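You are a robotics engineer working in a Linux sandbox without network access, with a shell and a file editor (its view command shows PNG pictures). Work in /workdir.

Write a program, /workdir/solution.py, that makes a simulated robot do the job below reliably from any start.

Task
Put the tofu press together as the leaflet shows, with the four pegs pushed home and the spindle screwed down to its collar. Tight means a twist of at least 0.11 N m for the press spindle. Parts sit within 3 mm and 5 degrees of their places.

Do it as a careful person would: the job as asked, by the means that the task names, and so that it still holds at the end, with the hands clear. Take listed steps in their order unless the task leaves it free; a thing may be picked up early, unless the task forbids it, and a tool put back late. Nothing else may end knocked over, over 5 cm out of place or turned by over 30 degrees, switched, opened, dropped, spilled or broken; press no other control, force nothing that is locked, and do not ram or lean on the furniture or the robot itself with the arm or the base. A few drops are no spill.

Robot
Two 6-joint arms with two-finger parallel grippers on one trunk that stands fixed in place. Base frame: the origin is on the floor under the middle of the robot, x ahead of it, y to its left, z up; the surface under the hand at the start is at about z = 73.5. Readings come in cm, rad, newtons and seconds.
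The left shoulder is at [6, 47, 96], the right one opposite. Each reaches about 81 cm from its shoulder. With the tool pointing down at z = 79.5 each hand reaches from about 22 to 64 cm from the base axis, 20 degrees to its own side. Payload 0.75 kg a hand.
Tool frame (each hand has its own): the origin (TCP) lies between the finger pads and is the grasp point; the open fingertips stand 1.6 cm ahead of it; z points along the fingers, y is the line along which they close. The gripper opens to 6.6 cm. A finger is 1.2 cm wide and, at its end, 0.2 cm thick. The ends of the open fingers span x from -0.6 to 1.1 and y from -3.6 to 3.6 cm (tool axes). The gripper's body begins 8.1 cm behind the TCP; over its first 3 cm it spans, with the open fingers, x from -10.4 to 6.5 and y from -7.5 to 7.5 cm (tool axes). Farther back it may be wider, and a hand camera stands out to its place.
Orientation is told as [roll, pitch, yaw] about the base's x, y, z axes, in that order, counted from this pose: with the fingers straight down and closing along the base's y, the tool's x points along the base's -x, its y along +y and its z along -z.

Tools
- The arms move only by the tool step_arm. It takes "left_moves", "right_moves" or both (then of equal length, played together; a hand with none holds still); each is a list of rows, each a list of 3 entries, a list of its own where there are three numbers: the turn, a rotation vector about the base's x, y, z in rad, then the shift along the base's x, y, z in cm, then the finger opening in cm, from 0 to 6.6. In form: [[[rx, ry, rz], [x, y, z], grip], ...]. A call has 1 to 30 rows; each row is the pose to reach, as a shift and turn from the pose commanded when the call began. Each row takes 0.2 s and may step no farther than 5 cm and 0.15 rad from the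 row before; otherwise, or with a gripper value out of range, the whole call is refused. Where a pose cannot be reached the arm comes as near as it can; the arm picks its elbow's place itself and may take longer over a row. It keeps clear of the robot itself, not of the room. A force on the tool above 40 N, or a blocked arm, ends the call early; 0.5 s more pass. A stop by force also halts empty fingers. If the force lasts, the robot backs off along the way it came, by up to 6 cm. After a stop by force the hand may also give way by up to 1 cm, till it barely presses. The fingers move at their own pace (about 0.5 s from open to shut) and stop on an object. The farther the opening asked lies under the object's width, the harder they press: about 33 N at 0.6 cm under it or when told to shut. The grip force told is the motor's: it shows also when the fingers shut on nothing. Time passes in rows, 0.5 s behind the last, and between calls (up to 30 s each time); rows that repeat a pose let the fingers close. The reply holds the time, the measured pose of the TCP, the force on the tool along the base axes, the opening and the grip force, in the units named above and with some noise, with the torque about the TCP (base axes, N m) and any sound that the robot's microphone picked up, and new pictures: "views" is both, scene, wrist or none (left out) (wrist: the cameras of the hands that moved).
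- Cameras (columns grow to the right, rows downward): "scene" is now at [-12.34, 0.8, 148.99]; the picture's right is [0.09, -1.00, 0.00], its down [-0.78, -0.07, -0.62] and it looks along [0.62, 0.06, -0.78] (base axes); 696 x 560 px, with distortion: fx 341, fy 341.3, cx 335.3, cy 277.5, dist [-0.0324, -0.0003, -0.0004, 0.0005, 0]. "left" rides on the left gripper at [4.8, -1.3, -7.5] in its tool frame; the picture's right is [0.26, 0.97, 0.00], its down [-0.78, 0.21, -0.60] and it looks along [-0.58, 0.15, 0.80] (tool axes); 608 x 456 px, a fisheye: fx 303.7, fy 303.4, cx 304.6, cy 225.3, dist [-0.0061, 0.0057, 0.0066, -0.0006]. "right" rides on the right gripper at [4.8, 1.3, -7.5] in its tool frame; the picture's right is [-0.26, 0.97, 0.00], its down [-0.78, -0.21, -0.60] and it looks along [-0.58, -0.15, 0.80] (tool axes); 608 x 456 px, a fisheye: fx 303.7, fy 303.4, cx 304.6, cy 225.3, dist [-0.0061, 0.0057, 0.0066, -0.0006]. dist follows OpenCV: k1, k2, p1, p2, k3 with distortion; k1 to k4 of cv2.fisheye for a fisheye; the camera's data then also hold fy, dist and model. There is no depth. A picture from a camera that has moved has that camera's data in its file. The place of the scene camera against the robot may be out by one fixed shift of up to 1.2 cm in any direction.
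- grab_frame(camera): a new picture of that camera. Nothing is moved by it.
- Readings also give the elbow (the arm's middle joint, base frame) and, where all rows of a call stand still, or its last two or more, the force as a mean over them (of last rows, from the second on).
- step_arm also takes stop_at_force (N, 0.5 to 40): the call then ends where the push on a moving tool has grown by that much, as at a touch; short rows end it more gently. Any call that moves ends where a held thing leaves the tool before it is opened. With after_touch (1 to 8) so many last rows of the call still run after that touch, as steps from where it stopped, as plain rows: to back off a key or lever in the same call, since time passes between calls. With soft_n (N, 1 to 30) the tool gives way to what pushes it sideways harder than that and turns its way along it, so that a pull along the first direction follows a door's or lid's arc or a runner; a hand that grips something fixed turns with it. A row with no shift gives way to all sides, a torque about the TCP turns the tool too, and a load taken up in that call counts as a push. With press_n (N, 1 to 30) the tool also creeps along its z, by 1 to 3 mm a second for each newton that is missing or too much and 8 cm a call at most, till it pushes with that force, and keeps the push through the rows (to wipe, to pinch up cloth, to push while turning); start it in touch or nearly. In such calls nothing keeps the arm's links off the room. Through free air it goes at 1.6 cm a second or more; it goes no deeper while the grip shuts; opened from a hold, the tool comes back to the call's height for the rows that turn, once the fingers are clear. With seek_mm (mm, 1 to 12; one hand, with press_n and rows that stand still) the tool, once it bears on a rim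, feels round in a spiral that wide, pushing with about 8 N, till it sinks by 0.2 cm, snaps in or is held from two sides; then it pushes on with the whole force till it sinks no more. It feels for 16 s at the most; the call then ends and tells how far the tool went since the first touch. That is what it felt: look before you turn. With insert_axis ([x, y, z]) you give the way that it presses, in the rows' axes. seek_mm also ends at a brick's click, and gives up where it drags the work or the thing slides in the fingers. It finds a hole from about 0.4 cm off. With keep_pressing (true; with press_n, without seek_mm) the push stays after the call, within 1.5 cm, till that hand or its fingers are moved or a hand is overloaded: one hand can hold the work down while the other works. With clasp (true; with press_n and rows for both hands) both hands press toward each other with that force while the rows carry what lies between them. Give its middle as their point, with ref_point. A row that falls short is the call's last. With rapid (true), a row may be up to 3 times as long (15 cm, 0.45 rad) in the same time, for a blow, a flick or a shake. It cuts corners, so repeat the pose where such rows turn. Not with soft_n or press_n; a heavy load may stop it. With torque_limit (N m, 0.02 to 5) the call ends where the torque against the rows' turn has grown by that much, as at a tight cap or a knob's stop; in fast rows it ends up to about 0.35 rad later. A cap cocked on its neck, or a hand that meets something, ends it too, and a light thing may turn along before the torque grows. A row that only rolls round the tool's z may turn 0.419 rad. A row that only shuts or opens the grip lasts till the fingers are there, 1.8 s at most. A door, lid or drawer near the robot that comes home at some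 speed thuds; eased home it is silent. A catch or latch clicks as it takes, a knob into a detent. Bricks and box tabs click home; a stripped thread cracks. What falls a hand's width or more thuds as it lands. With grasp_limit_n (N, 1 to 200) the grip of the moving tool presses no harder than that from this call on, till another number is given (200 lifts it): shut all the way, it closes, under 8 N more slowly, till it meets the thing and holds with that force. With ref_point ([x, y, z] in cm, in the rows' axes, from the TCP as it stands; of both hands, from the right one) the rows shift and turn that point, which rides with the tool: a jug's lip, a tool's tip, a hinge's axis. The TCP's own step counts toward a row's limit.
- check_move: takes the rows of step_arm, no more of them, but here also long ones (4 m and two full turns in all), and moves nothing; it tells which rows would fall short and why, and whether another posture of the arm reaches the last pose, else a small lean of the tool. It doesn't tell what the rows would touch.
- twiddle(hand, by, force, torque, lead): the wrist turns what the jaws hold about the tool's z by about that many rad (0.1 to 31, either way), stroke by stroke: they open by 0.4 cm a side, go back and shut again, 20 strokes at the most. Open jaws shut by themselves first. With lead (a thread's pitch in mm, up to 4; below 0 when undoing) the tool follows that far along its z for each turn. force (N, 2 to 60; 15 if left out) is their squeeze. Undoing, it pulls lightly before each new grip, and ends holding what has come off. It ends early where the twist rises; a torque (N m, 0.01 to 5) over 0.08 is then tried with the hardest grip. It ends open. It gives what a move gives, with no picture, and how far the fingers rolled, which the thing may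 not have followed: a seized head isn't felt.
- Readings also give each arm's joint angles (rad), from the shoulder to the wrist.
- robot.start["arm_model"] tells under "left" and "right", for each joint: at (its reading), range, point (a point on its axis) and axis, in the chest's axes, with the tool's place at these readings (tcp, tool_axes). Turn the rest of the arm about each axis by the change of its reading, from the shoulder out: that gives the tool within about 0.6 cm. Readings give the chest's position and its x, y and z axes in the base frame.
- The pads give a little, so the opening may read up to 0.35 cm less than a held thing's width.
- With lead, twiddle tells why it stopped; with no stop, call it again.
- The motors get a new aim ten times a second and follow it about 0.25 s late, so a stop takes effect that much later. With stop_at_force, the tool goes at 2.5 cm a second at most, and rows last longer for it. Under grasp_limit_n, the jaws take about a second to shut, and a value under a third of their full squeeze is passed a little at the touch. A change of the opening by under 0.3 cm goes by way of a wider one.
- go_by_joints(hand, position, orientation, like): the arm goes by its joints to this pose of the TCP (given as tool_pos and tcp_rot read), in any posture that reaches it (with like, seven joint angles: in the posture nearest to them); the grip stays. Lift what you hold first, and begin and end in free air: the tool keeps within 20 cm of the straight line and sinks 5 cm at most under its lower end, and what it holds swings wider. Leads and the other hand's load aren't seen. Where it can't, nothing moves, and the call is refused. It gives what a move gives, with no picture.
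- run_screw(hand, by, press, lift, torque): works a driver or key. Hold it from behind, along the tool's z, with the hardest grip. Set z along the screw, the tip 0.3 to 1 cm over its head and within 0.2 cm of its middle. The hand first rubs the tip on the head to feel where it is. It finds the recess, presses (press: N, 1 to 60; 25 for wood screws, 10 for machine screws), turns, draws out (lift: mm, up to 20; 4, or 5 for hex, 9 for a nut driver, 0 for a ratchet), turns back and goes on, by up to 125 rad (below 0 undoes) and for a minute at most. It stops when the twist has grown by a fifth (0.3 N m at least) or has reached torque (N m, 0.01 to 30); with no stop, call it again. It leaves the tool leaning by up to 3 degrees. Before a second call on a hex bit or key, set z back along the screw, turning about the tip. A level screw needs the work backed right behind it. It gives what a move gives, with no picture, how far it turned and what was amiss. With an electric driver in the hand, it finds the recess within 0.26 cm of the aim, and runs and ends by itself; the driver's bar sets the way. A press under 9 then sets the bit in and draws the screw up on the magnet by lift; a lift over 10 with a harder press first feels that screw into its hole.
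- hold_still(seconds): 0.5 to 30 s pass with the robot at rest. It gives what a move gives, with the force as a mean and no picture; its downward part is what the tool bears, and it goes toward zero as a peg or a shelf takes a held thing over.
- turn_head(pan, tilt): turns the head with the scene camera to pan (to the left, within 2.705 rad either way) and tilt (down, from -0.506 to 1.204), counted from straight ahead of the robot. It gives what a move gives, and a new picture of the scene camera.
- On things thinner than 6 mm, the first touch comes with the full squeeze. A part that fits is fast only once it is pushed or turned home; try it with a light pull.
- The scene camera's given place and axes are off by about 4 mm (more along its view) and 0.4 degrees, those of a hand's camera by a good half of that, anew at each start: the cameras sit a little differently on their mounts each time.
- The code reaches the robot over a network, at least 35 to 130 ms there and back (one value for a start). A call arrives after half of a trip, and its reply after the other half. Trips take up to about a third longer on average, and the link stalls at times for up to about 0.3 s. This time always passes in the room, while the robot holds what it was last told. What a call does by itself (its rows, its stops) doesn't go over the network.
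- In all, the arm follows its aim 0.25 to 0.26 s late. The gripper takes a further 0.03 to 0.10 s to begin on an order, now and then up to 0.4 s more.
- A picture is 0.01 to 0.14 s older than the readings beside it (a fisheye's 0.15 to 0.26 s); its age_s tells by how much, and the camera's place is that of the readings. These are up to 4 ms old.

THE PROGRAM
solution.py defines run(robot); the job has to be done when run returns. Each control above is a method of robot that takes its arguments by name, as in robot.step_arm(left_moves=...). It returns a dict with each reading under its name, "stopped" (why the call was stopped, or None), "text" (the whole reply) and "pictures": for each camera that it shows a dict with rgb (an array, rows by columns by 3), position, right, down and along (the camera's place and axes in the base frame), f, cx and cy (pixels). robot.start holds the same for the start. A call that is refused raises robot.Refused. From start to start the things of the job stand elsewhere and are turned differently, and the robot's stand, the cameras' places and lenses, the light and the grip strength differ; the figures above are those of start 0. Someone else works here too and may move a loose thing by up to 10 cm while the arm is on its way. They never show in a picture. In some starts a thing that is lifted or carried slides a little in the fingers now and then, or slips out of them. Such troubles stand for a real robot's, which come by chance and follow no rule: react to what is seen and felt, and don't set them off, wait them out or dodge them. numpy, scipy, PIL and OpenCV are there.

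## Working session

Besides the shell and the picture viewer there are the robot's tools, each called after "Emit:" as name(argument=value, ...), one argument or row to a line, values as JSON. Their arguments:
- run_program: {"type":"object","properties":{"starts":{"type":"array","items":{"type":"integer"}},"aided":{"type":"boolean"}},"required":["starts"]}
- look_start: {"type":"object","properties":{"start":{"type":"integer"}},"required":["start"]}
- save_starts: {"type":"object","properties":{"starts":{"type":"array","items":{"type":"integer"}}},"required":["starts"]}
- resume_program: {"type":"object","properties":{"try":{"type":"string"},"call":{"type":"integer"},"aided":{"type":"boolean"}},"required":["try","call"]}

Start 0 reads:
t: 0.0
left_tool_pos: [33.84, 10.26, 104.57]
left_tcp_rot: [0.017, 0.014, -0.004]
left_force: [0.5, -0.9, 0.1]
left_ft_torque: [0.0, 0.01, 0.0]
left_grip_width: 6.6
left_gripper_force: 0.0
left_joint angles: [0.922, 0.38, 0.0, 1.093, 0.0, 1.689, 0.918]
left_elbow: [16.1, 33.7, 121.6]
right_tool_pos: [26.48, -11.69, 108.18]
right_tcp_rot: [-0.019, 0.011, 0.005]
right_force: [0.0, -0.3, 0.5]
right_ft_torque: [0.0, 0.03, 0.0]
right_grip_width: 6.6
right_gripper_force: 0.0
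right_joint angles: [1.045, 0.188, 0.0, 1.255, 0.0, 1.719, 1.04]
right_elbow: [11.8, -37.09, 124.31]
chest position: [0.0, 0.0, 96.01]
chest axes: [[1.0, 0.0, 0.0], [0.0, 1.0, 0.0], [0.0, 0.0, 1.0]]
head pan, tilt: [0.094, 0.897]
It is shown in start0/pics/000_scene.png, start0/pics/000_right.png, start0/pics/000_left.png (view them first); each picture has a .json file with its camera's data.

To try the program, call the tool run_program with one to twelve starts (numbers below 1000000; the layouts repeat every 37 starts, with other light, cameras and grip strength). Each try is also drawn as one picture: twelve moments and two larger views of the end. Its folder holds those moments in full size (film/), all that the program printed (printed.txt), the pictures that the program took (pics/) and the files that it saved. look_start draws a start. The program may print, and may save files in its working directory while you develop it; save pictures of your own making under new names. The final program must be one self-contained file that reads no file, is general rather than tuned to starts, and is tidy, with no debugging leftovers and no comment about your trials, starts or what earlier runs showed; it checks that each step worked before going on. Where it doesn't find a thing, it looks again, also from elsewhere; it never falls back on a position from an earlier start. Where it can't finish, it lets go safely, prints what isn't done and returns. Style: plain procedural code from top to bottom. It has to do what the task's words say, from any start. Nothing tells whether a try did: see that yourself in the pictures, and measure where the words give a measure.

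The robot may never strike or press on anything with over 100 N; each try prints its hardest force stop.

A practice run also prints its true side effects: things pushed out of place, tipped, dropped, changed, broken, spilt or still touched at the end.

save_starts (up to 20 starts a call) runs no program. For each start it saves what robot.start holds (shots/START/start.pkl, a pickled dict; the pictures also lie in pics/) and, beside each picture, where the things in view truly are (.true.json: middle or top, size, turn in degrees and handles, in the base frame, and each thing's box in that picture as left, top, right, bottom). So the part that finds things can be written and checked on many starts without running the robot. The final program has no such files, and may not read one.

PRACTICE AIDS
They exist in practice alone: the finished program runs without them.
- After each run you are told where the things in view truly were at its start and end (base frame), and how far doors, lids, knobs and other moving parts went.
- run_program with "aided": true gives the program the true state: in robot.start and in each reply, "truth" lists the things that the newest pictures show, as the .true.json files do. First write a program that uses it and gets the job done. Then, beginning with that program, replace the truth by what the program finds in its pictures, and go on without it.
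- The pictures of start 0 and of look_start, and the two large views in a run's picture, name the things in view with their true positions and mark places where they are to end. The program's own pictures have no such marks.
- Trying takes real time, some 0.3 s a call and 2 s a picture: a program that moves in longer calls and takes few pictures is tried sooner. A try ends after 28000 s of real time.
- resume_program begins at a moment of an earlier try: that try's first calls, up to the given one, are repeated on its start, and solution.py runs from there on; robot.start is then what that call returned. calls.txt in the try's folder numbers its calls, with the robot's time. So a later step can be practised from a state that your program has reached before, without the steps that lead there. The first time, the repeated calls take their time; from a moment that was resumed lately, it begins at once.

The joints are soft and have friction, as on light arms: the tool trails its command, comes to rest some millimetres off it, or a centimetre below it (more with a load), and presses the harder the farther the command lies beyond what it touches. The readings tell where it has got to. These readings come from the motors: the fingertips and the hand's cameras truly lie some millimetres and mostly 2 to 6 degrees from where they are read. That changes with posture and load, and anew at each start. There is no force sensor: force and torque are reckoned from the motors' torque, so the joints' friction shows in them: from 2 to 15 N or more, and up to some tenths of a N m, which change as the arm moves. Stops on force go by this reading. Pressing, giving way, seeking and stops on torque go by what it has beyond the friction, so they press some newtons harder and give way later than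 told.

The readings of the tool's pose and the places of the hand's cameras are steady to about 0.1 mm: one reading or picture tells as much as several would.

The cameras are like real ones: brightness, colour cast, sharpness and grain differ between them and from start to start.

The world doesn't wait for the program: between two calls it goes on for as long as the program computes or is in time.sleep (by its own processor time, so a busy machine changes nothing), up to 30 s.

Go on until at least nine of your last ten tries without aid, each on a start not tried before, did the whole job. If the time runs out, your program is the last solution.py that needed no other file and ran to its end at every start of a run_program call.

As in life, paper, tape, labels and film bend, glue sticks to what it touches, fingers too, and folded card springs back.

```bash
cd /workdir; ls -laR . | head -50; cat start0/pics/*.json; nproc; free -g; python3 -c "import cv2, scipy, numpy; print(cv2.__version__, scipy.__version__, numpy.__version__)"
```

```text
.:
total 16
drwxr-xr-x  4 agent agent 4096 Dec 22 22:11 .
drwxr-xr-x 22 root  root  4096 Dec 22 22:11 ..
drwxr-xr-x  2 agent agent 4096 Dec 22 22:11 pics
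drwxr-xr-x  3 agent agent 4096 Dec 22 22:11 start0

./pics:
total 8
drwxr-xr-x 2 agent agent 4096 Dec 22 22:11 .
drwxr-xr-x 4 agent agent 4096 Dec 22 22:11 ..

./start0:
total 12
drwxr-xr-x 3 agent agent 4096 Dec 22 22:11 .
drwxr-xr-x 4 agent agent 4096 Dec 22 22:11 ..
drwxr-xr-x 2 agent agent 4096 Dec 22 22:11 pics

./start0/pics:
total 1280
drwxr-xr-x 2 agent agent   4096 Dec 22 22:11 .
drwxr-xr-x 3 agent agent   4096 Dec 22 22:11 ..
-rw-r--r-- 1 agent agent    268 Jan  1  1970 000_left.json
-rw-r--r-- 1 agent agent 383841 Jan  1  1970 000_left.png
-rw-r--r-- 1 agent agent    276 Jan  1  1970 000_right.json
-rw-r--r-- 1 agent agent 385189 Jan  1  1970 000_right.png
-rw-r--r-- 1 agent agent    273 Jan  1  1970 000_scene.json
-rw-r--r-- 1 agent agent 514243 Jan  1  1970 000_scene.png
{"position": [29.14, 8.9, 112.1], "right": [-0.2524, 0.9674, 0.0208], "down": [0.7842, 0.1919, 0.5901], "along": [0.5669, 0.1653, -0.807], "f": 303.7, "cx": 304.6, "cy": 225.3, "fy": 303.4, "dist": [-0.0061, 0.0057, 0.0066, -0.0006], "model": "fisheye", "age_s": 0.25}{"position": [21.73, -10.37, 115.74], "right": [0.2502, 0.9679, -0.0199], "down": [0.7825, -0.1902, 0.5928], "along": [0.5701, -0.1639, -0.8051], "f": 303.7, "cx": 304.6, "cy": 225.3, "fy": 303.4, "dist": [-0.0061, 0.0057, 0.0066, -0.0006], "model": "fisheye", "age_s": 0.244}{"position": [-12.34, 0.8, 148.99], "right": [0.0946, -0.9955, 0.0], "down": [-0.7784, -0.074, -0.6234], "along": [0.6206, 0.059, -0.7819], "f": 341.0, "cx": 335.3, "cy": 277.5, "fy": 341.3, "dist": [-0.0324, -0.0003, -0.0004, 0.0005, 0], "model": "radial", "age_s": 0.025}2
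               total        used        free      shared  buff/cache   available
Mem:               3           0           3           0           0           3
Swap:              0           0           0
4.12.0 1.16.1 2.3.5
```

View /workdir/start0/pics/000_scene.png

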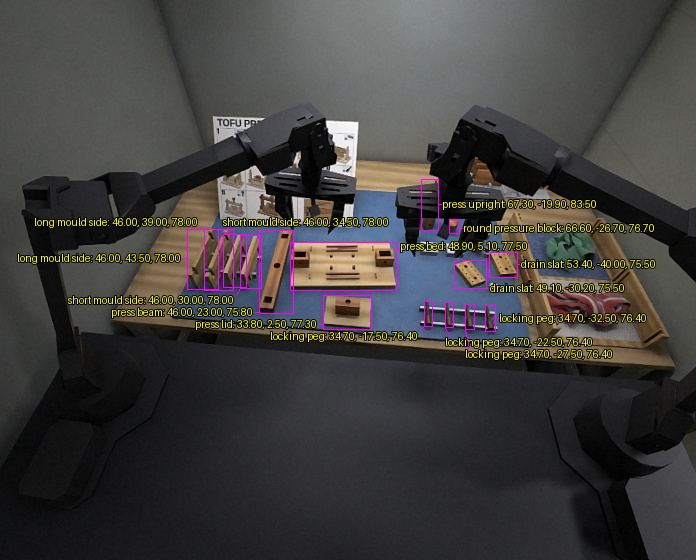

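View /workdir/start0/pics/000_right.png

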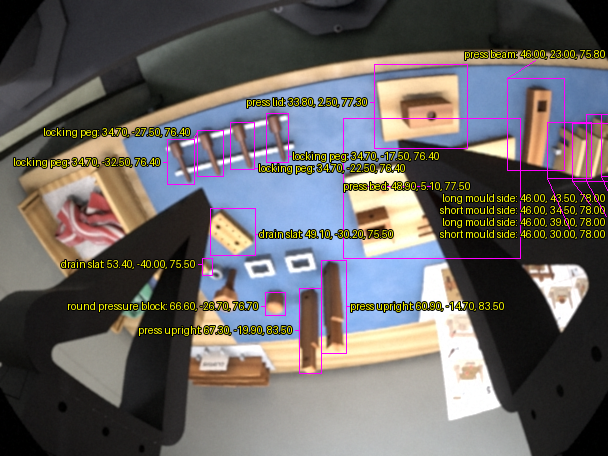

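View /workdir/start0/pics/000_left.png

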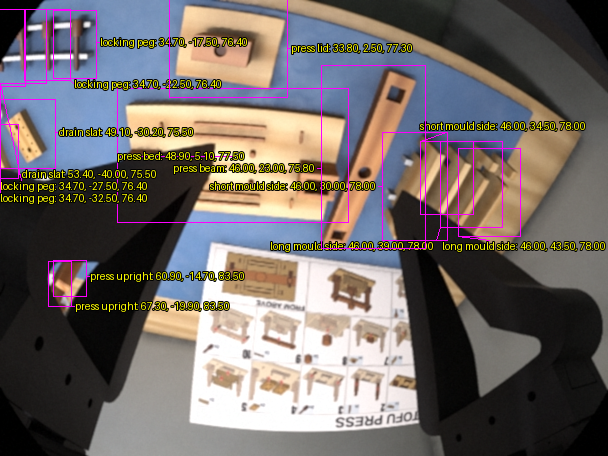

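Emit:
save_starts(
  starts=[0,1,2,3,4,5,6,7,8,9,10,11,12,13,14,15,16,17,18,19],
)

```text
shots/0: start.pkl, pics/000_scene.true.json, pics/000_right.true.json, pics/000_left.true.json
shots/1: start.pkl, pics/000_scene.true.json, pics/000_right.true.json, pics/000_left.true.json
shots/2: start.pkl, pics/000_scene.true.json, pics/000_right.true.json, pics/000_left.true.json
shots/3: start.pkl, pics/000_scene.true.json, pics/000_right.true.json, pics/000_left.true.json
shots/4: start.pkl, pics/000_scene.true.json, pics/000_right.true.json, pics/000_left.true.json
shots/5: start.pkl, pics/000_scene.true.json, pics/000_right.true.json, pics/000_left.true.json
shots/6: start.pkl, pics/000_scene.true.json, pics/000_right.true.json, pics/000_left.true.json
shots/7: start.pkl, pics/000_scene.true.json, pics/000_right.true.json, pics/000_left.true.json
shots/8: start.pkl, pics/000_scene.true.json, pics/000_right.true.json, pics/000_left.true.json
shots/9: start.pkl, pics/000_scene.true.json, pics/000_right.true.json, pics/000_left.true.json
shots/10: start.pkl, pics/000_scene.true.json, pics/000_right.true.json, pics/000_left.true.json
shots/11: start.pkl, pics/000_scene.true.json, pics/000_right.true.json, pics/000_left.true.json
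shots/12: start.pkl, pics/000_scene.true.json, pics/000_right.true.json, pics/000_left.true.json
shots/13: start.pkl, pics/000_scene.true.json, pics/000_right.true.json, pics/000_left.true.json
shots/14: start.pkl, pics/000_scene.true.json, pics/000_right.true.json, pics/000_left.true.json
shots/15: start.pkl, pics/000_scene.true.json, pics/000_right.true.json, pics/000_left.true.json
shots/16: start.pkl, pics/000_scene.true.json, pics/000_right.true.json, pics/000_left.true.json
shots/17: start.pkl, pics/000_scene.true.json, pics/000_right.true.json, pics/000_left.true.json
shots/18: start.pkl, pics/000_scene.true.json, pics/000_right.true.json, pics/000_left.true.json
shots/19: start.pkl, pics/000_scene.true.json, pics/000_right.true.json, pics/000_left.true.json
```

```bash
cd /workdir; ls -R shots/0; cat shots/0/pics/000_scene.true.json; echo; cat shots/0/pics/000_right.true.json; python3 -c "
import pickle
d=pickle.load(open('shots/0/start.pkl','rb'))
for k,v in d.items():
    if k=='pictures':
        for c,p in v.items(): print(c,{a:(b if a!='rgb' else b.shape) for a,b in p.items()})
    else: print(k,repr(v))
"
```

```text
shots/0:
pics
start.pkl

shots/0/pics:
000_left.json
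000_left.png
000_left.true.json
000_right.json
000_right.png
000_right.true.json
000_scene.json
000_scene.png
000_scene.true.json
{"time_s": 0.0, "things": [{"name": "press bed", "centre": [48.9, 5.1, 77.5], "size": [28.0, 16.0, 5.6], "yaw": -84.0, "tilt": 0, "foot_top_z": [74.7, 80.3], "box": [290, 242, 396, 290]}, {"name": "long mould side", "centre": [46.0, 43.5, 78.0], "size": [17.2, 1.1, 6.0], "yaw": 0.0, "tilt": 0, "foot_top_z": [75.0, 81.0], "box": [187, 229, 218, 289]}, {"name": "short mould side", "centre": [46.0, 34.5, 78.0], "size": [14.2, 1.1, 6.0], "yaw": 0.0, "tilt": 0, "foot_top_z": [75.0, 81.0], "box": [223, 234, 246, 287]}, {"name": "drain slat", "centre": [53.4, -40.0, 75.5], "size": [4.6, 7.8, 1.6], "yaw": 100.0, "tilt": 0, "foot_top_z": [74.7, 76.3], "box": [489, 252, 517, 277]}, {"name": "press upright", "centre": [60.9, -14.7, 83.5], "size": [3.0, 2.0, 17.6], "yaw": 144.0, "tilt": 0, "foot_top_z": [74.7, 92.3]}, {"name": "long mould side", "centre": [46.0, 39.0, 78.0], "size": [17.2, 1.1, 6.0], "yaw": 0.0, "tilt": 0, "foot_top_z": [75.0, 81.0], "box": [204, 229, 233, 290]}, {"name": "short mould side", "centre": [46.0, 30.0, 78.0], "size": [14.2, 1.1, 6.0], "yaw": 0.0, "tilt": 0, "foot_top_z": [75.0, 81.0], "box": [240, 235, 261, 288]}, {"name": "drain slat", "centre": [49.1, -30.2, 75.5], "size": [4.6, 7.8, 1.6], "yaw": 117.0, "tilt": 0, "foot_top_z": [74.7, 76.3], "box": [454, 260, 486, 288]}, {"name": "press upright", "centre": [67.3, -19.9, 83.5], "size": [3.0, 2.0, 17.6], "yaw": -73.0, "tilt": 0, "foot_top_z": [74.7, 92.3], "box": [421, 179, 438, 230]}, {"name": "locking peg", "centre": [34.7, -17.5, 76.4], "size": [1.6, 6.8, 1.6], "yaw": -90.0, "tilt": 0, "foot_top_z": [75.6, 77.2], "box": [424, 301, 432, 326]}, {"name": "locking peg", "centre":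 [34.7, -22.5, 76.4], "size": [1.6, 6.8, 1.6], "yaw": -90.0, "tilt": 0, "foot_top_z": [75.6, 77.2], "box": [445, 302, 453, 327]}, {"name": "locking peg", "centre": [34.7, -27.5, 76.4], "size": [1.6, 6.8, 1.6], "yaw": -90.0, "tilt": 0, "foot_top_z": [75.6, 77.2], "box": [465, 304, 474, 329]}, {"name": "locking peg", "centre": [34.7, -32.5, 76.4], "size": [1.6, 6.8, 1.6], "yaw": -90.0, "tilt": 0, "foot_top_z": [75.6, 77.2], "box": [485, 305, 495, 331]}, {"name": "press lid", "centre": [33.8, 2.5, 77.3], "size": [11.6, 8.6, 5.2], "yaw": -90.0, "tilt": 0, "foot_top_z": [74.7, 79.9], "box": [323, 295, 371, 329]}, {"name": "round pressure block", "centre": [66.6, -26.7, 76.7], "size": [3.6, 3.6, 4.0], "yaw": -118.0, "tilt": 0, "foot_top_z": [74.7, 78.7], "box": [449, 219, 459, 233]}, {"name": "press beam", "centre": [46.0, 23.0, 75.8], "size": [28.0, 3.6, 2.2], "yaw": 0.0, "tilt": 0, "foot_top_z": [74.7, 76.9], "box": [259, 230, 293, 313]}]}
{"time_s": 0.0, "things": [{"name": "press bed", "centre": [48.9, 5.1, 77.5], "size": [28.0, 16.0, 5.6], "yaw": -84.0, "tilt": 0, "foot_top_z": [74.7, 80.3], "box": [343, 118, 520, 258]}, {"name": "long mould side", "centre": [46.0, 43.5, 78.0], "size": [17.2, 1.1, 6.0], "yaw": 0.0, "tilt": 0, "foot_top_z": [75.0, 81.0], "box": [601, 114, 639, 176]}, {"name": "short mould side", "centre": [46.0, 34.5, 78.0], "size": [14.2, 1.1, 6.0], "yaw": 0.0, "tilt": 0, "foot_top_z": [75.0, 81.0], "box": [572, 123, 608, 181]}, {"name": "drain slat", "centre": [53.4, -40.0, 75.5], "size": [4.6, 7.8, 1.6], "yaw": 100.0, "tilt": 0, "foot_top_z": [74.7, 76.3], "box": [202, 258, 212, 275]}, {"name": "press upright", "centre": [60.9, -14.7, 83.5], "size": [3.0, 2.0, 17.6], "yaw": 144.0, "tilt": 0, "foot_top_z": [74.7, 92.3], "box": [321, 260, 346, 353]}, {"name":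 "long mould side", "centre": [46.0, 39.0, 78.0], "size": [17.2, 1.1, 6.0], "yaw": 0.0, "tilt": 0, "foot_top_z": [75.0, 81.0], "box": [586, 114, 626, 181]}, {"name": "short mould side", "centre": [46.0, 30.0, 78.0], "size": [14.2, 1.1, 6.0], "yaw": 0.0, "tilt": 0, "foot_top_z": [75.0, 81.0], "box": [547, 122, 591, 178]}, {"name": "drain slat", "centre": [49.1, -30.2, 75.5], "size": [4.6, 7.8, 1.6], "yaw": 117.0, "tilt": 0, "foot_top_z": [74.7, 76.3], "box": [210, 208, 255, 255]}, {"name": "press upright", "centre": [67.3, -19.9, 83.5], "size": [3.0, 2.0, 17.6], "yaw": -73.0, "tilt": 0, "foot_top_z": [74.7, 92.3], "box": [299, 288, 321, 373]}, {"name": "locking peg", "centre": [34.7, -17.5, 76.4], "size": [1.6, 6.8, 1.6], "yaw": -90.0, "tilt": 0, "foot_top_z": [75.6, 77.2], "box": [266, 113, 288, 162]}, {"name": "locking peg", "centre": [34.7, -22.5, 76.4], "size": [1.6, 6.8, 1.6], "yaw": -90.0, "tilt": 0, "foot_top_z": [75.6, 77.2], "box": [230, 122, 254, 169]}, {"name": "locking peg", "centre": [34.7, -27.5, 76.4], "size": [1.6, 6.8, 1.6], "yaw": -90.0, "tilt": 0, "foot_top_z": [75.6, 77.2], "box": [197, 130, 223, 176]}, {"name": "locking peg", "centre": [34.7, -32.5, 76.4], "size": [1.6, 6.8, 1.6], "yaw": -90.0, "tilt": 0, "foot_top_z": [75.6, 77.2], "box": [167, 139, 194, 184]}, {"name": "press lid", "centre": [33.8, 2.5, 77.3], "size": [11.6, 8.6, 5.2], "yaw": -90.0, "tilt": 0, "foot_top_z": [74.7, 79.9], "box": [374, 64, 467, 148]}, {"name": "round pressure block", "centre": [66.6, -26.7, 76.7], "size": [3.6, 3.6, 4.0], "yaw": -118.0, "tilt": 0, "foot_top_z": [74.7, 78.7], "box": [265, 292, 285, 315]}, {"name": "press beam", "centre": [46.0, 23.0, 75.8], "size": [28.0, 3.6, 2.2], "yaw": 0.0, "tilt": 0, "foot_top_z": [74.7, 76.9], "box": [507, 78, 564, 170]}]}stopped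 None
text 't: 0.0\nleft_tool_pos: [33.84, 10.26, 104.57]\nleft_tcp_rot: [0.017, 0.014, -0.004]\nleft_force: [0.5, -0.9, 0.1]\nleft_ft_torque: [0.0, 0.01, 0.0]\nleft_grip_width: 6.6\nleft_gripper_force: 0.0\nleft_joint angles: [0.922, 0.38, 0.0, 1.093, 0.0, 1.689, 0.918]\nleft_elbow: [16.1, 33.7, 121.6]\nright_tool_pos: [26.48, -11.69, 108.18]\nright_tcp_rot: [-0.019, 0.011, 0.005]\nright_force: [0.0, -0.3, 0.5]\nright_ft_torque: [0.0, 0.03, 0.0]\nright_grip_width: 6.6\nright_gripper_force: 0.0\nright_joint angles: [1.045, 0.188, 0.0, 1.255, 0.0, 1.719, 1.04]\nright_elbow: [11.8, -37.09, 124.31]\nchest position: [0.0, 0.0, 96.01]\nchest axes: [[1.0, 0.0, 0.0], [0.0, 1.0, 0.0], [0.0, 0.0, 1.0]]\nhead pan, tilt: [0.094, 0.897]'
t 0.0
left_tool_pos [33.84, 10.26, 104.57]
left_tcp_rot [0.017, 0.014, -0.004]
left_force [0.5, -0.9, 0.1]
left_ft_torque [0.0, 0.01, 0.0]
left_grip_width 6.6
left_gripper_force 0.0
left_joint angles [0.922, 0.38, 0.0, 1.093, 0.0, 1.689, 0.918]
left_elbow [16.1, 33.7, 121.6]
right_tool_pos [26.48, -11.69, 108.18]
right_tcp_rot [-0.019, 0.011, 0.005]
right_force [0.0, -0.3, 0.5]
right_ft_torque [0.0, 0.03, 0.0]
right_grip_width 6.6
right_gripper_force 0.0
right_joint angles [1.045, 0.188, 0.0, 1.255, 0.0, 1.719, 1.04]
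right_elbow [11.8, -37.09, 124.31]
chest position [0.0, 0.0, 96.01]
chest axes [[1.0, 0.0, 0.0], [0.0, 1.0, 0.0], [0.0, 0.0, 1.0]]
head pan, tilt [0.094, 0.897]
scene {'position': array([-12.34,   0.8 , 148.99]), 'right': array([ 0.0946, -0.9955,  0.    ]), 'down': array([-0.7784, -0.074 , -0.6234]), 'along': array([ 0.6206,  0.059 , -0.7819]), 'f': 341.0, 'cx': 335.3, 'cy': 277.5, 'fy': 341.3, 'dist': array([-0.0324, -0.0003, -0.0004,  0.0005,  0.    ]), 'model': 'radial', 'age_s': 0.025, 'rgb': (560, 696, 3)}
right {'position': array([ 21.73, -10.37, 115.74]), 'right': array([ 0.2502,  0.9679, -0.0199]), 'down': array([ 0.7825, -0.1902,  0.5928]), 'along': array([ 0.5701, -0.1639, -0.8051]), 'f': 303.7, 'cx': 304.6, 'cy': 225.3, 'fy': 303.4, 'dist': array([-0.0061,  0.0057,  0.0066, -0.0006]), 'model': 'fisheye', 'age_s': 0.244, 'rgb': (456, 608, 3)}
left {'position': array([ 29.14,   8.9 , 112.1 ]), 'right': array([-0.2524,  0.9674,  0.0208]), 'down': array([0.7842, 0.1919, 0.5901]), 'along': array([ 0.5669,  0.1653, -0.807 ]), 'f': 303.7, 'cx': 304.6, 'cy': 225.3, 'fy': 303.4, 'dist': array([-0.0061,  0.0057,  0.0066, -0.0006]), 'model': 'fisheye', 'age_s': 0.25, 'rgb': (456, 608, 3)}
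arm_model {'left': {'at': [0.92206, 0.38083, 0.0, 1.09293, 0.00087, 1.69018, 0.91769], 'range': [[-3.05433, 3.05433], [-1.81514, 1.22173], [0.0, 0.0], [0.03491, 3.10669], [-3.05433, 3.05433], [-1.8326, 2.19911], [-3.05433, 3.05433]], 'point': [[6.0, 47.0, -4.8], [6.0, 47.0, 0.0], [6.0, 47.0, 0.0], [16.08, 33.71, 25.64], [28.11, 17.85, 27.57], [34.12, 9.91, 28.54], [33.97, 10.1, 18.07]], 'axis': [[0.0, 0.0, -1.0], [0.7968, 0.6042, 0.0], [0.0, 0.0, 0.0], [0.7968, 0.6042, 0.0], [-0.6013, 0.7931, -0.0968], [0.7969, 0.6041, -0.0008], [0.0141, -0.0173, 0.9998]], 'slides': [False, False, False, False, False, False, False], 'tcp': [33.84, 10.26, 8.57], 'tool_axes': [[-0.9999, 0.0035, 0.0134], [0.0038, 0.9998, 0.0172], [-0.0133, 0.0173, -0.9998]]}, 'right': {'at': [1.0458, 0.18919, 0.0, 1.25454, -0.00017, 1.71985, 1.03952], 'range': [[-3.05433, 3.05433], [-1.81514, 1.22173], [0.0, 0.0], [0.03491, 3.10669], [-3.05433, 3.05433], [-1.8326, 2.19911], [-3.05433, 3.05433]], 'point': [[6.0, -47.0, -4.81], [6.0, -47.0, 0.0], [6.0, -47.0, 0.0], [11.76, -37.06, 28.35], [21.7, -19.89, 30.88], [26.68, -11.31, 32.15], [26.56, -11.51, 21.68]], 'axis': [[0.0, 0.0, 1.0], [-0.8653, 0.5013, 0.0], [0.0, 0.0, 0.0], [-0.8653, 0.5013, 0.0], [0.4972, 0.8583, 0.1268], [-0.8653, 0.5013, -0.0001], [-0.0109, -0.019, -0.9998]], 'slides': [False, False, False, False, False, False, False], 'tcp': [26.47, -11.69, 12.18], 'tool_axes': [[-0.9999, -0.0052, 0.0102], [-0.0054, 0.9998, -0.019], [-0.0101, -0.019, -0.9998]]}}
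```

Emit:
save_starts(
  starts=[20,21,22,23,24,25,26,27,28,29,30,31,32,33,34,35,36],
)

```text
shots/20: start.pkl, pics/000_scene.true.json, pics/000_right.true.json, pics/000_left.true.json
shots/21: start.pkl, pics/000_scene.true.json, pics/000_right.true.json, pics/000_left.true.json
shots/22: start.pkl, pics/000_scene.true.json, pics/000_right.true.json, pics/000_left.true.json
shots/23: start.pkl, pics/000_scene.true.json, pics/000_right.true.json, pics/000_left.true.json
shots/24: start.pkl, pics/000_scene.true.json, pics/000_right.true.json, pics/000_left.true.json
shots/25: start.pkl, pics/000_scene.true.json, pics/000_right.true.json, pics/000_left.true.json
shots/26: start.pkl, pics/000_scene.true.json, pics/000_right.true.json, pics/000_left.true.json
shots/27: start.pkl, pics/000_scene.true.json, pics/000_right.true.json, pics/000_left.true.json
shots/28: start.pkl, pics/000_scene.true.json, pics/000_right.true.json, pics/000_left.true.json
shots/29: start.pkl, pics/000_scene.true.json, pics/000_right.true.json, pics/000_left.true.json
shots/30: start.pkl, pics/000_scene.true.json, pics/000_right.true.json, pics/000_left.true.json
shots/31: start.pkl, pics/000_scene.true.json, pics/000_right.true.json, pics/000_left.true.json
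shots/32: start.pkl, pics/000_scene.true.json, pics/000_right.true.json, pics/000_left.true.json
shots/33: start.pkl, pics/000_scene.true.json, pics/000_right.true.json, pics/000_left.true.json
shots/34: start.pkl, pics/000_scene.true.json, pics/000_right.true.json, pics/000_left.true.json
shots/35: start.pkl, pics/000_scene.true.json, pics/000_right.true.json, pics/000_left.true.json
shots/36: start.pkl, pics/000_scene.true.json, pics/000_right.true.json, pics/000_left.true.json
```

```bash
cd /workdir; mkdir -p dev; cat > dev/lay.py <<'E'
import json,pickle,collections
for s in range(37):
    T={}
    for c in ['scene','left','right']:
        for t in json.load(open(f'shots/{s}/pics/000_{c}.true.json'))['things']:
            T[(t['name'],tuple(t.get('centre',t.get('top'))))]=t
    d=pickle.load(open(f'shots/{s}/start.pkl','rb'))
    print('==',s,d['left_tool_pos'],d['right_tool_pos'],d['chest position'],d['head pan, tilt'],d['pictures']['scene']['position'])
    g=collections.defaultdict(list)
    for k,t in sorted(T.items()):
        g[k[0]].append(f"({k[1][0]},{k[1][1]},{k[1][2]}|{t['yaw']:.0f})")
    if s<8:
        for n,v in g.items(): print('  ',n,[t['size'] for k,t in T.items() if k[0]==n][0],' '.join(v))
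E
python3 dev/lay.py
```

```text
== 0 [33.84, 10.26, 104.57] [26.48, -11.69, 108.18] [0.0, 0.0, 96.01] [0.094, 0.897] [-12.34   0.8  148.99]
   drain slat [4.6, 7.8, 1.6] (49.1,-30.2,75.5|117) (53.4,-40.0,75.5|100)
   locking peg [1.6, 6.8, 1.6] (34.7,-32.5,76.4|-90) (34.7,-27.5,76.4|-90) (34.7,-22.5,76.4|-90) (34.7,-17.5,76.4|-90)
   long mould side [17.2, 1.1, 6.0] (46.0,39.0,78.0|0) (46.0,43.5,78.0|0)
   press beam [28.0, 3.6, 2.2] (46.0,23.0,75.8|0)
   press bed [28.0, 16.0, 5.6] (48.9,5.1,77.5|-84)
   press lid [11.6, 8.6, 5.2] (33.8,2.5,77.3|-90)
   press upright [3.0, 2.0, 17.6] (60.9,-14.7,83.5|144) (67.3,-19.9,83.5|-73)
   round pressure block [3.6, 3.6, 4.0] (66.6,-26.7,76.7|-118)
   short mould side [14.2, 1.1, 6.0] (46.0,30.0,78.0|0) (46.0,34.5,78.0|0)
== 1 [32.85, 12.95, 98.95] [30.88, -17.24, 105.67] [-0.0, -0.0, 96.01] [0.098, 0.962] [-12.78   0.77 148.47]
   drain slat [4.6, 7.8, 1.6] (44.7,-24.6,75.5|-119) (64.9,-12.4,75.5|-9)
   locking peg [1.6, 6.8, 1.6] (34.7,-32.5,76.4|-90) (34.7,-27.5,76.4|-90) (34.7,-22.5,76.4|-90) (34.7,-17.5,76.4|-90)
   long mould side [17.2, 1.1, 6.0] (46.0,39.0,78.0|0) (46.0,43.5,78.0|0)
   press beam [28.0, 3.6, 2.2] (46.0,23.0,75.8|0)
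   press bed [28.0, 16.0, 5.6] (48.0,2.5,77.5|-90)
   press lid [11.6, 8.6, 5.2] (33.8,2.5,77.3|-90)
   press upright [3.0, 2.0, 17.6] (32.9,-39.7,83.5|-53) (54.6,-22.6,83.5|-22)
   round pressure block [3.6, 3.6, 4.0] (40.8,-37.4,76.7|25)
   short mould side [14.2, 1.1, 6.0] (46.0,30.0,78.0|0) (46.0,34.5,78.0|0)
== 2 [27.31, 9.68, 106.38] [32.35, -14.12, 105.46] [-0.0, -0.0, 96.01] [-0.059, 0.942] [-12.63  -0.47 148.61]
   drain slat [4.6, 7.8, 1.6] (45.0,-18.5,75.5|-90) (65.5,-39.0,75.5|-4)
   locking peg [1.6, 6.8, 1.6] (34.7,-32.5,76.4|-90) (34.7,-27.5,76.4|-90) (34.7,-22.5,76.4|-90) (34.7,-17.5,76.4|-90)
   long mould side [17.2, 1.1, 6.0] (46.0,39.0,78.0|0) (46.0,43.5,78.0|0)
   press beam [28.0, 3.6, 2.2] (46.0,23.0,75.8|0)
   press bed [28.0, 16.0, 5.6] (48.0,2.5,77.5|-90)
   press lid [11.6, 8.6, 5.2] (33.8,2.5,77.3|-90)
   press upright [3.0, 2.0, 17.6] (32.2,-37.9,83.5|172) (67.1,-22.3,83.5|-173)
   round pressure block [3.6, 3.6, 4.0] (37.5,-37.6,76.7|-28)
   short mould side [14.2, 1.1, 6.0] (46.0,30.0,78.0|0) (46.0,34.5,78.0|0)
== 3 [32.39, 14.31, 105.14] [27.94, -7.41, 108.1] [-0.0, -0.01, 95.99] [0.127, 0.895] [-12.36   1.07 149.  ]
   drain slat [4.6, 7.8, 1.6] (31.1,-34.0,75.5|9) (45.5,-23.1,75.5|73)
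   locking peg [1.6, 6.8, 1.6] (34.7,-27.5,76.4|-90) (34.7,-22.5,76.4|-90) (34.7,-17.5,76.4|-90) (34.7,-12.5,76.4|-90)
   long mould side [17.2, 1.1, 6.0] (46.0,44.0,78.0|0) (46.0,48.5,78.0|0)
   press beam [28.0, 3.6, 2.2] (46.0,28.0,75.8|0)
   press bed [28.0, 16.0, 5.6] (48.0,7.5,77.5|-90)
   press lid [11.6, 8.6, 5.2] (32.3,11.3,77.3|103)
   press upright [3.0, 2.0, 17.6] (31.5,-3.1,83.5|8) (62.8,-32.6,83.5|167)
   round pressure block [3.6, 3.6, 4.0] (63.5,-10.9,76.7|20)
   short mould side [14.2, 1.1, 6.0] (46.0,35.0,78.0|0) (46.0,39.5,78.0|0)
== 4 [33.52, 11.17, 103.23] [39.76, -22.5, 100.6] [-0.0, -0.0, 96.0] [0.213, 0.663] [-11.25   2.05 151.12]
   drain slat [4.6, 7.8, 1.6] (59.3,-27.9,75.5|-16) (74.4,-24.7,75.5|57)
   locking peg [1.6, 6.8, 1.6] (44.7,-32.5,76.4|-90) (44.7,-27.5,76.4|-90) (44.7,-22.5,76.4|-90) (44.7,-17.5,76.4|-90)
   long mould side [17.2, 1.1, 6.0] (56.0,39.0,78.0|0) (56.0,43.5,78.0|0)
   press beam [28.0, 3.6, 2.2] (56.0,23.0,75.8|0)
   press bed [28.0, 16.0, 5.6] (58.0,2.5,77.5|-90)
   press lid [11.6, 8.6, 5.2] (43.8,2.5,77.3|-90)
   press upright [3.0, 2.0, 17.6] (53.1,-29.9,83.5|-5) (70.1,-4.6,83.5|-7)
   round pressure block [3.6, 3.6, 4.0] (61.7,-18.2,76.7|6)
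   short mould side [14.2, 1.1, 6.0] (56.0,30.0,78.0|0) (56.0,34.5,78.0|0)
== 5 [33.98, 9.82, 101.84] [37.28, -18.59, 99.26] [-0.02, -0.0, 96.02] [0.077, 0.756] [-11.5    0.7  150.24]
   drain slat [4.6, 7.8, 1.6] (37.0,-39.4,75.5|75) (67.0,-12.5,75.5|128)
   locking peg [1.6, 6.8, 1.6] (34.7,-32.5,76.4|-90) (34.7,-27.5,76.4|-90) (34.7,-22.5,76.4|-90) (34.7,-17.5,76.4|-90)
   long mould side [17.2, 1.1, 6.0] (46.0,39.0,78.0|0) (46.0,43.5,78.0|0)
   press beam [28.0, 3.6, 2.2] (41.2,18.8,75.8|-169)
   press bed [28.0, 16.0, 5.6] (50.6,-2.0,77.5|95)
   press lid [11.6, 8.6, 5.2] (33.8,2.5,77.3|-90)
   press upright [3.0, 2.0, 17.6] (48.9,-20.3,83.5|-62) (63.5,-33.1,83.5|-33)
   round pressure block [3.6, 3.6, 4.0] (44.2,-29.8,76.7|11)
   short mould side [14.2, 1.1, 6.0] (46.0,30.0,78.0|0) (46.0,34.5,78.0|0)
== 6 [33.16, 12.25, 102.05] [36.96, -19.41, 100.93] [0.0, 0.01, 96.0] [0.012, 0.702] [-1.1200e+01  1.1000e-01  1.5074e+02]
   drain slat [4.6, 7.8, 1.6] (37.7,-37.9,75.5|-92) (51.8,-37.6,75.5|-14)
   locking peg [1.6, 6.8, 1.6] (34.7,-32.5,76.4|-90) (34.7,-27.5,76.4|-90) (34.7,-22.5,76.4|-90) (34.7,-17.5,76.4|-90)
   long mould side [17.2, 1.1, 6.0] (46.0,39.0,78.0|0) (46.0,43.5,78.0|0)
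   press beam [28.0, 3.6, 2.2] (46.0,23.0,75.8|0)
   press bed [28.0, 16.0, 5.6] (48.0,2.5,77.5|-90)
   press lid [11.6, 8.6, 5.2] (33.8,2.5,77.3|-90)
   press upright [3.0, 2.0, 17.6] (52.4,-20.3,83.5|113) (65.8,-41.2,83.5|72)
   round pressure block [3.6, 3.6, 4.0] (61.4,-30.4,76.7|-42)
   short mould side [14.2, 1.1, 6.0] (46.0,30.0,78.0|0) (46.0,34.5,78.0|0)
== 7 [26.47, 11.88, 107.67] [32.39, -14.12, 102.2] [-0.0, -0.01, 95.99] [0.017, 0.956] [-1.271e+01  1.300e-01  1.485e+02]
   drain slat [4.6, 7.8, 1.6] (45.3,-19.7,75.5|-40) (65.3,-13.9,75.5|-40)
   locking peg [1.6, 6.8, 1.6] (34.7,-32.5,76.4|-90) (34.7,-27.5,76.4|-90) (34.7,-22.5,76.4|-90) (34.7,-17.5,76.4|-90)
   long mould side [17.2, 1.1, 6.0] (46.0,39.0,78.0|0) (46.0,43.5,78.0|0)
   press beam [28.0, 3.6, 2.2] (60.9,14.2,75.8|-92)
   press bed [28.0, 16.0, 5.6] (48.0,2.5,77.5|-90)
   press lid [11.6, 8.6, 5.2] (32.8,-0.5,77.3|1)
   press upright [3.0, 2.0, 17.6] (31.5,-39.1,83.5|-15) (36.6,-37.7,83.5|-76)
   round pressure block [3.6, 3.6, 4.0] (42.2,-39.1,76.7|169)
   short mould side [14.2, 1.1, 6.0] (46.0,30.0,78.0|0) (46.0,34.5,78.0|0)
== 8 [26.49, 11.87, 106.74] [32.04, -15.0, 106.19] [-0.0, 0.0, 96.0] [0.155, 0.878] [-12.28   1.32 149.15]
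== 9 [26.12, 12.62, 108.93] [32.45, -14.04, 105.37] [0.01, -0.02, 96.01] [0.014, 1.019] [-1.3160e+01  1.0000e-01  1.4801e+02]
== 10 [40.61, 26.73, 104.19] [28.06, -6.48, 105.23] [-0.01, 0.01, 96.0] [0.063, 0.717] [-11.3    0.59 150.59]
== 11 [26.8, 10.97, 107.83] [26.26, -12.27, 106.63] [0.01, 0.01, 96.0] [0.052, 0.846] [-12.     0.45 149.43]
== 12 [33.65, 10.68, 99.95] [42.0, -22.8, 98.79] [0.0, -0.0, 96.0] [0.091, 0.789] [-11.68   0.82 149.95]
== 13 [32.78, 13.35, 101.42] [42.65, -27.14, 99.77] [0.01, 0.0, 96.0] [0.101, 0.977] [-12.9    0.79 148.34]
== 14 [40.3, 34.79, 101.89] [34.61, -6.18, 96.26] [0.01, 0.01, 95.99] [0.106, 0.918] [-12.5    0.89 148.81]
== 15 [33.0, 12.78, 101.93] [26.89, -10.7, 107.35] [-0.0, -0.01, 95.99] [-0.07, 0.777] [-11.61  -0.64 150.05]
== 16 [39.24, 14.2, 96.29] [32.09, -14.79, 103.74] [0.0, -0.0, 96.0] [-0.009, 0.983] [-1.2900e+01 -7.0000e-02  1.4829e+02]
== 17 [27.39, 9.42, 105.74] [26.1, -12.5, 108.58] [0.01, 0.0, 96.0] [0.108, 0.949] [-12.71   0.87 148.56]
== 18 [31.35, 16.49, 107.56] [27.89, -7.37, 108.52] [0.01, 0.02, 95.99] [0.141, 0.895] [-12.37   1.18 149.01]
== 19 [32.13, 14.94, 103.45] [31.45, -16.16, 102.94] [0.01, 0.01, 95.99] [0.197, 0.864] [-12.27   1.69 149.27]
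== 20 [37.89, 17.45, 98.54] [26.72, -11.09, 107.17] [0.01, 0.02, 95.99] [-0.155, 0.801] [-11.83  -1.38 149.82]
== 21 [36.82, 19.69, 100.1] [38.55, -15.82, 96.39] [-0.01, -0.01, 96.0] [-0.051, 0.798] [-11.71  -0.45 149.86]
== 22 [33.27, 11.86, 100.16] [31.17, -16.69, 107.57] [-0.0, -0.01, 95.99] [0.049, 0.885] [-12.24   0.42 149.09]
== 23 [37.44, 18.56, 101.68] [33.27, -11.59, 100.88] [0.0, -0.01, 95.97] [0.0, 1.061] [-13.47   0.   147.72]
== 24 [31.92, 15.29, 105.05] [30.96, -17.14, 105.26] [0.0, 0.01, 95.99] [-0.01, 0.949] [-1.2660e+01 -9.0000e-02  1.4856e+02]
== 25 [32.13, 14.82, 105.06] [27.96, -7.35, 107.92] [0.01, 0.0, 95.99] [0.108, 0.771] [-11.61   0.99 150.09]
== 26 [26.65, 11.39, 106.68] [32.34, -14.13, 100.37] [0.01, 0.02, 96.0] [0.003, 0.787] [-1.1640e+01  2.0000e-02  1.4995e+02]
== 27 [37.36, 18.65, 101.99] [27.59, -8.35, 108.43] [0.01, -0.01, 95.98] [-0.003, 0.805] [-1.174e+01 -3.000e-02  1.498e+02]
== 28 [31.59, 16.03, 109.33] [32.14, -14.53, 100.94] [0.0, 0.01, 96.01] [0.136, 1.045] [-13.43   1.   147.81]
== 29 [32.61, 13.65, 101.88] [32.4, -13.95, 104.08] [-0.0, 0.02, 96.0] [-0.054, 0.963] [-12.78  -0.43 148.44]
== 30 [27.36, 9.47, 105.71] [31.38, -16.38, 108.74] [-0.0, 0.01, 95.98] [0.07, 0.815] [-11.82   0.62 149.7 ]
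== 31 [33.86, 10.2, 101.11] [26.05, -12.47, 107.13] [-0.01, 0.02, 96.01] [-0.086, 0.822] [-11.88  -0.77 149.63]
== 32 [33.42, 11.49, 99.88] [37.73, -17.72, 100.16] [0.01, 0.01, 96.01] [0.045, 0.946] [-12.63   0.37 148.59]
== 33 [32.77, 13.28, 101.12] [30.65, -17.59, 107.84] [-0.01, 0.0, 95.99] [0.01, 0.86] [-1.2070e+01  8.0000e-02  1.4931e+02]
== 34 [33.51, 11.29, 103.71] [32.2, -14.57, 103.74] [-0.0, -0.0, 96.0] [-0.094, 0.826] [-11.89  -0.84 149.61]
== 35 [33.62, 10.75, 100.63] [26.41, -11.82, 106.94] [-0.01, 0.01, 95.99] [-0.024, 0.923] [-12.47  -0.2  148.78]
== 36 [32.77, 13.28, 99.44] [38.8, -15.24, 96.32] [-0.01, 0.0, 95.99] [0.082, 0.895] [-12.32   0.69 149.  ]
```

```bash
cd /workdir; python3 -c "
import cv2,numpy as np
ims=[cv2.resize(cv2.imread(f'shots/{s}/pics/000_scene.png')[90:390,60:680],None,fx=1.5,fy=1.5,interpolation=cv2.INTER_CUBIC) for s in range(6)]
cv2.imwrite('dev/a.png',np.vstack([np.hstack(ims[i:i+2]) for i in (0,2,4)]))
"
```

```text
(no output)
```

View /workdir/dev/a.png

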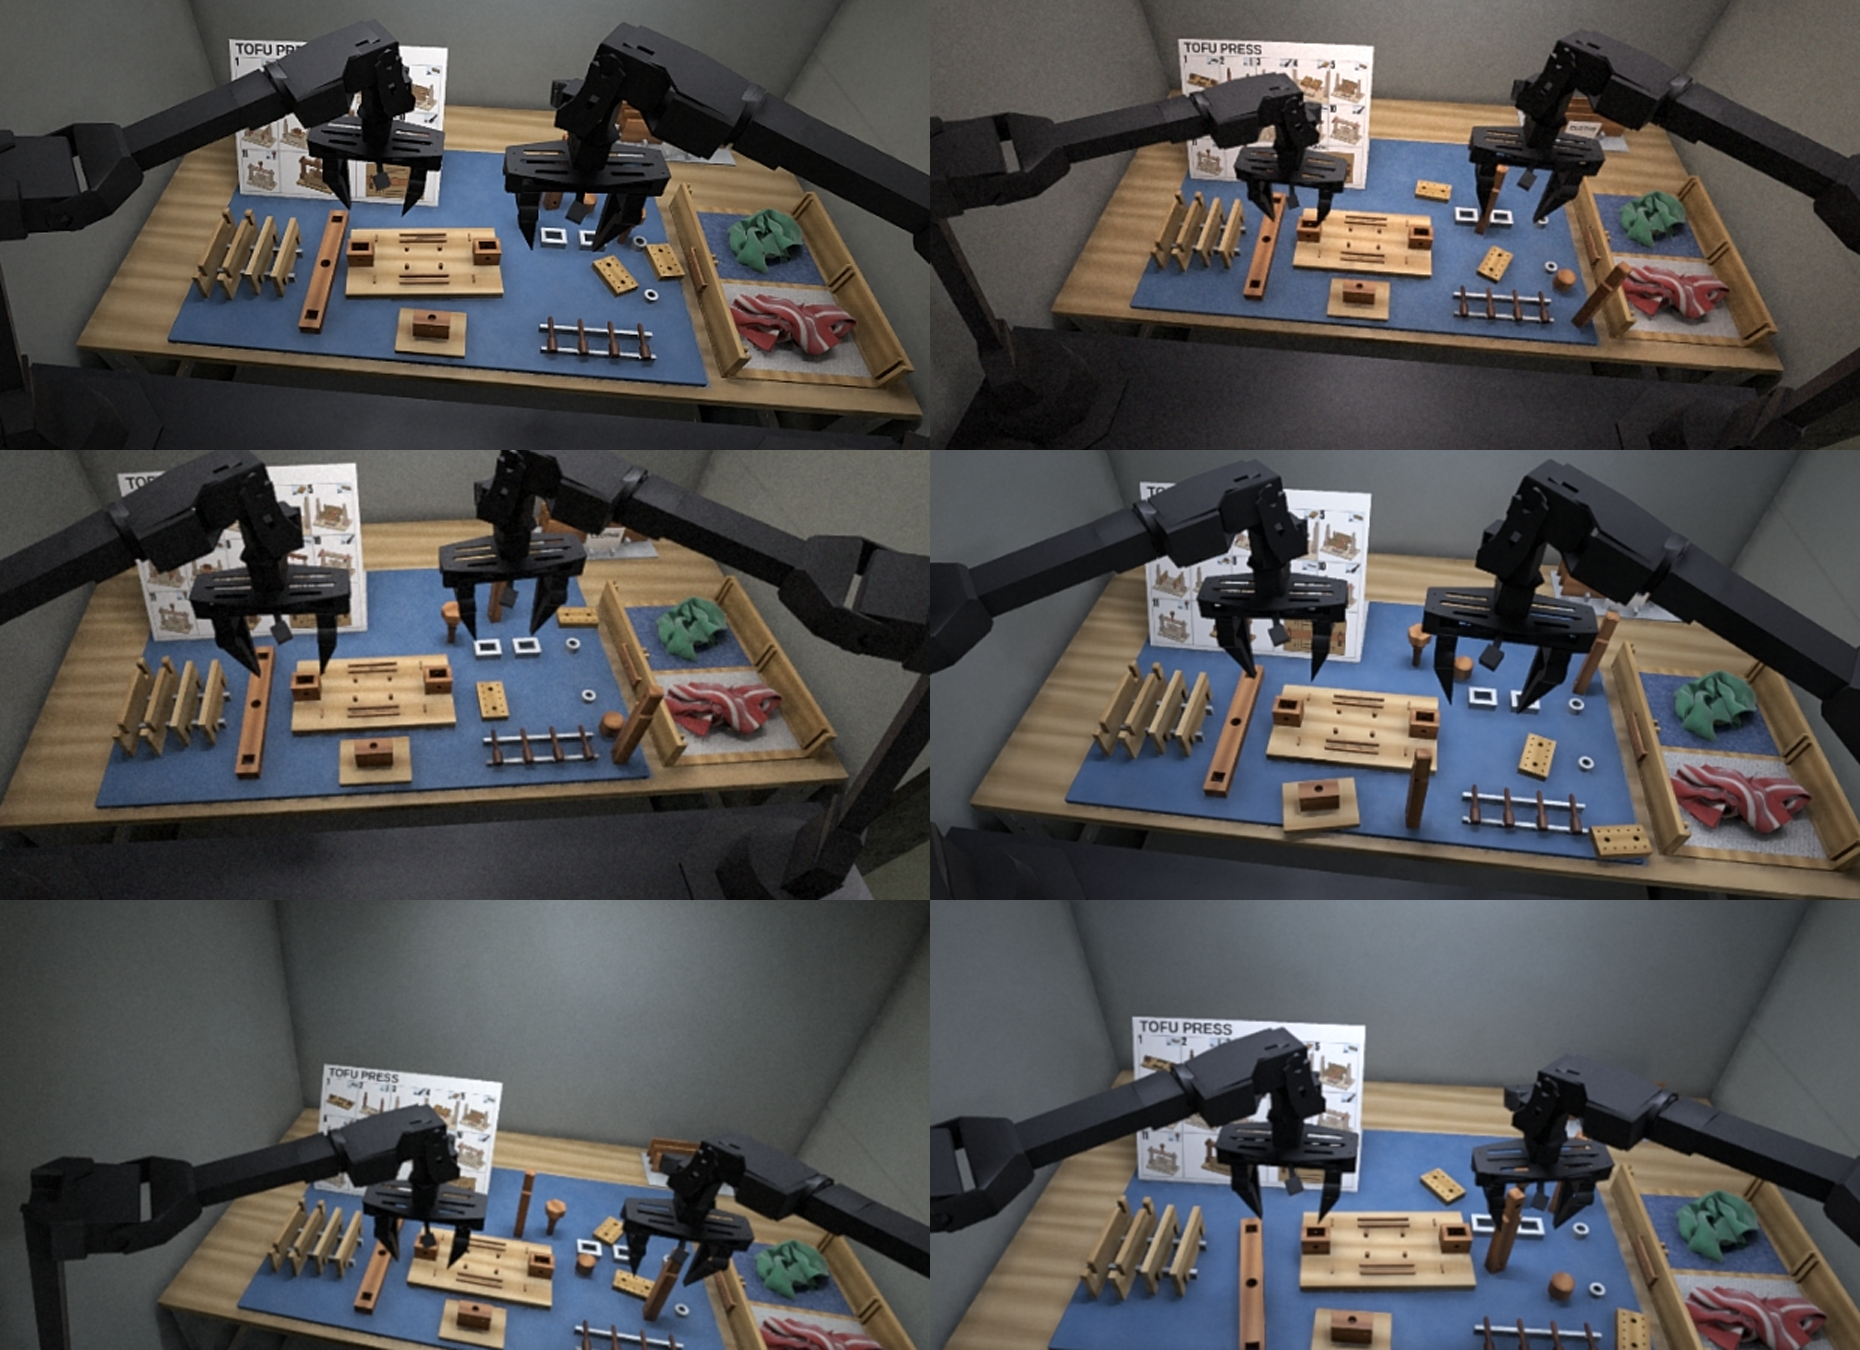

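```bash
cd /workdir; cat > dev/lay.py <<'E'
import json,pickle,collections,cv2,numpy as np
tiles=[]
names=collections.Counter()
for s in range(37):
    T={}
    for c in ['scene','left','right']:
        for t in json.load(open(f'shots/{s}/pics/000_{c}.true.json'))['things']:
            T[(t['name'],tuple(t.get('centre',t.get('top'))))]=t
    im=np.full((190,330,3),255,np.uint8)
    f=lambda x,y:(int(165-y*3),int(190-(x-20)*3))
    for k,t in T.items():
        names[(k[0],tuple(t['size']),t['tilt'],tuple(t['foot_top_z']))]+=1
        c=t['centre'];a=np.radians(t['yaw']);sx,sy=t['size'][:2]
        P=[f(c[0]+u*sx/2*np.cos(a)-v*sy/2*np.sin(a),c[1]+u*sx/2*np.sin(a)+v*sy/2*np.cos(a)) for u,v in((1,1),(1,-1),(-1,-1),(-1,1))]
        col={'press upright':(0,0,255),'round pressure block':(0,160,0),'press spindle':(255,0,255)}.get(k[0],(0,0,0))
        cv2.polylines(im,[np.array(P)],True,col,1 if col==(0,0,0) else 2)
    cv2.putText(im,str(s),(3,15),0,.5,(255,0,0));cv2.rectangle(im,(0,0),(329,189),(128,128,128));cv2.circle(im,f(48,0),2,(255,0,0),-1)
    tiles.append(im)
tiles+= [tiles[0]*0]*3
cv2.imwrite('dev/a.png',np.vstack([np.hstack(tiles[i:i+5]) for i in range(0,40,5)]))
for k,v in names.items():print(k,v)
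E
python3 dev/lay.py; pip list 2>/dev/null; which gcc g++ cc
```

```text
('press bed', (28.0, 16.0, 5.6), 0, (74.7, 80.3)) 37
('long mould side', (17.2, 1.1, 6.0), 0, (75.0, 81.0)) 74
('short mould side', (14.2, 1.1, 6.0), 0, (75.0, 81.0)) 74
('drain slat', (4.6, 7.8, 1.6), 0, (74.7, 76.3)) 74
('press upright', (3.0, 2.0, 17.6), 0, (74.7, 92.3)) 74
('locking peg', (1.6, 6.8, 1.6), 0, (75.6, 77.2)) 148
('press lid', (11.6, 8.6, 5.2), 0, (74.7, 79.9)) 37
('round pressure block', (3.6, 3.6, 4.0), 0, (74.7, 78.7)) 36
('press beam', (28.0, 3.6, 2.2), 0, (74.7, 76.9)) 37
('round pressure block', (3.6, 3.6, 4.0), 90, (74.2, 78.9)) 1which: no gcc in (/usr/local/sbin:/usr/local/bin:/usr/sbin:/usr/bin:/sbin:/bin)
which: no g++ in (/usr/local/sbin:/usr/local/bin:/usr/sbin:/usr/bin:/sbin:/bin)
which: no cc in (/usr/local/sbin:/usr/local/bin:/usr/sbin:/usr/bin:/sbin:/bin)
```

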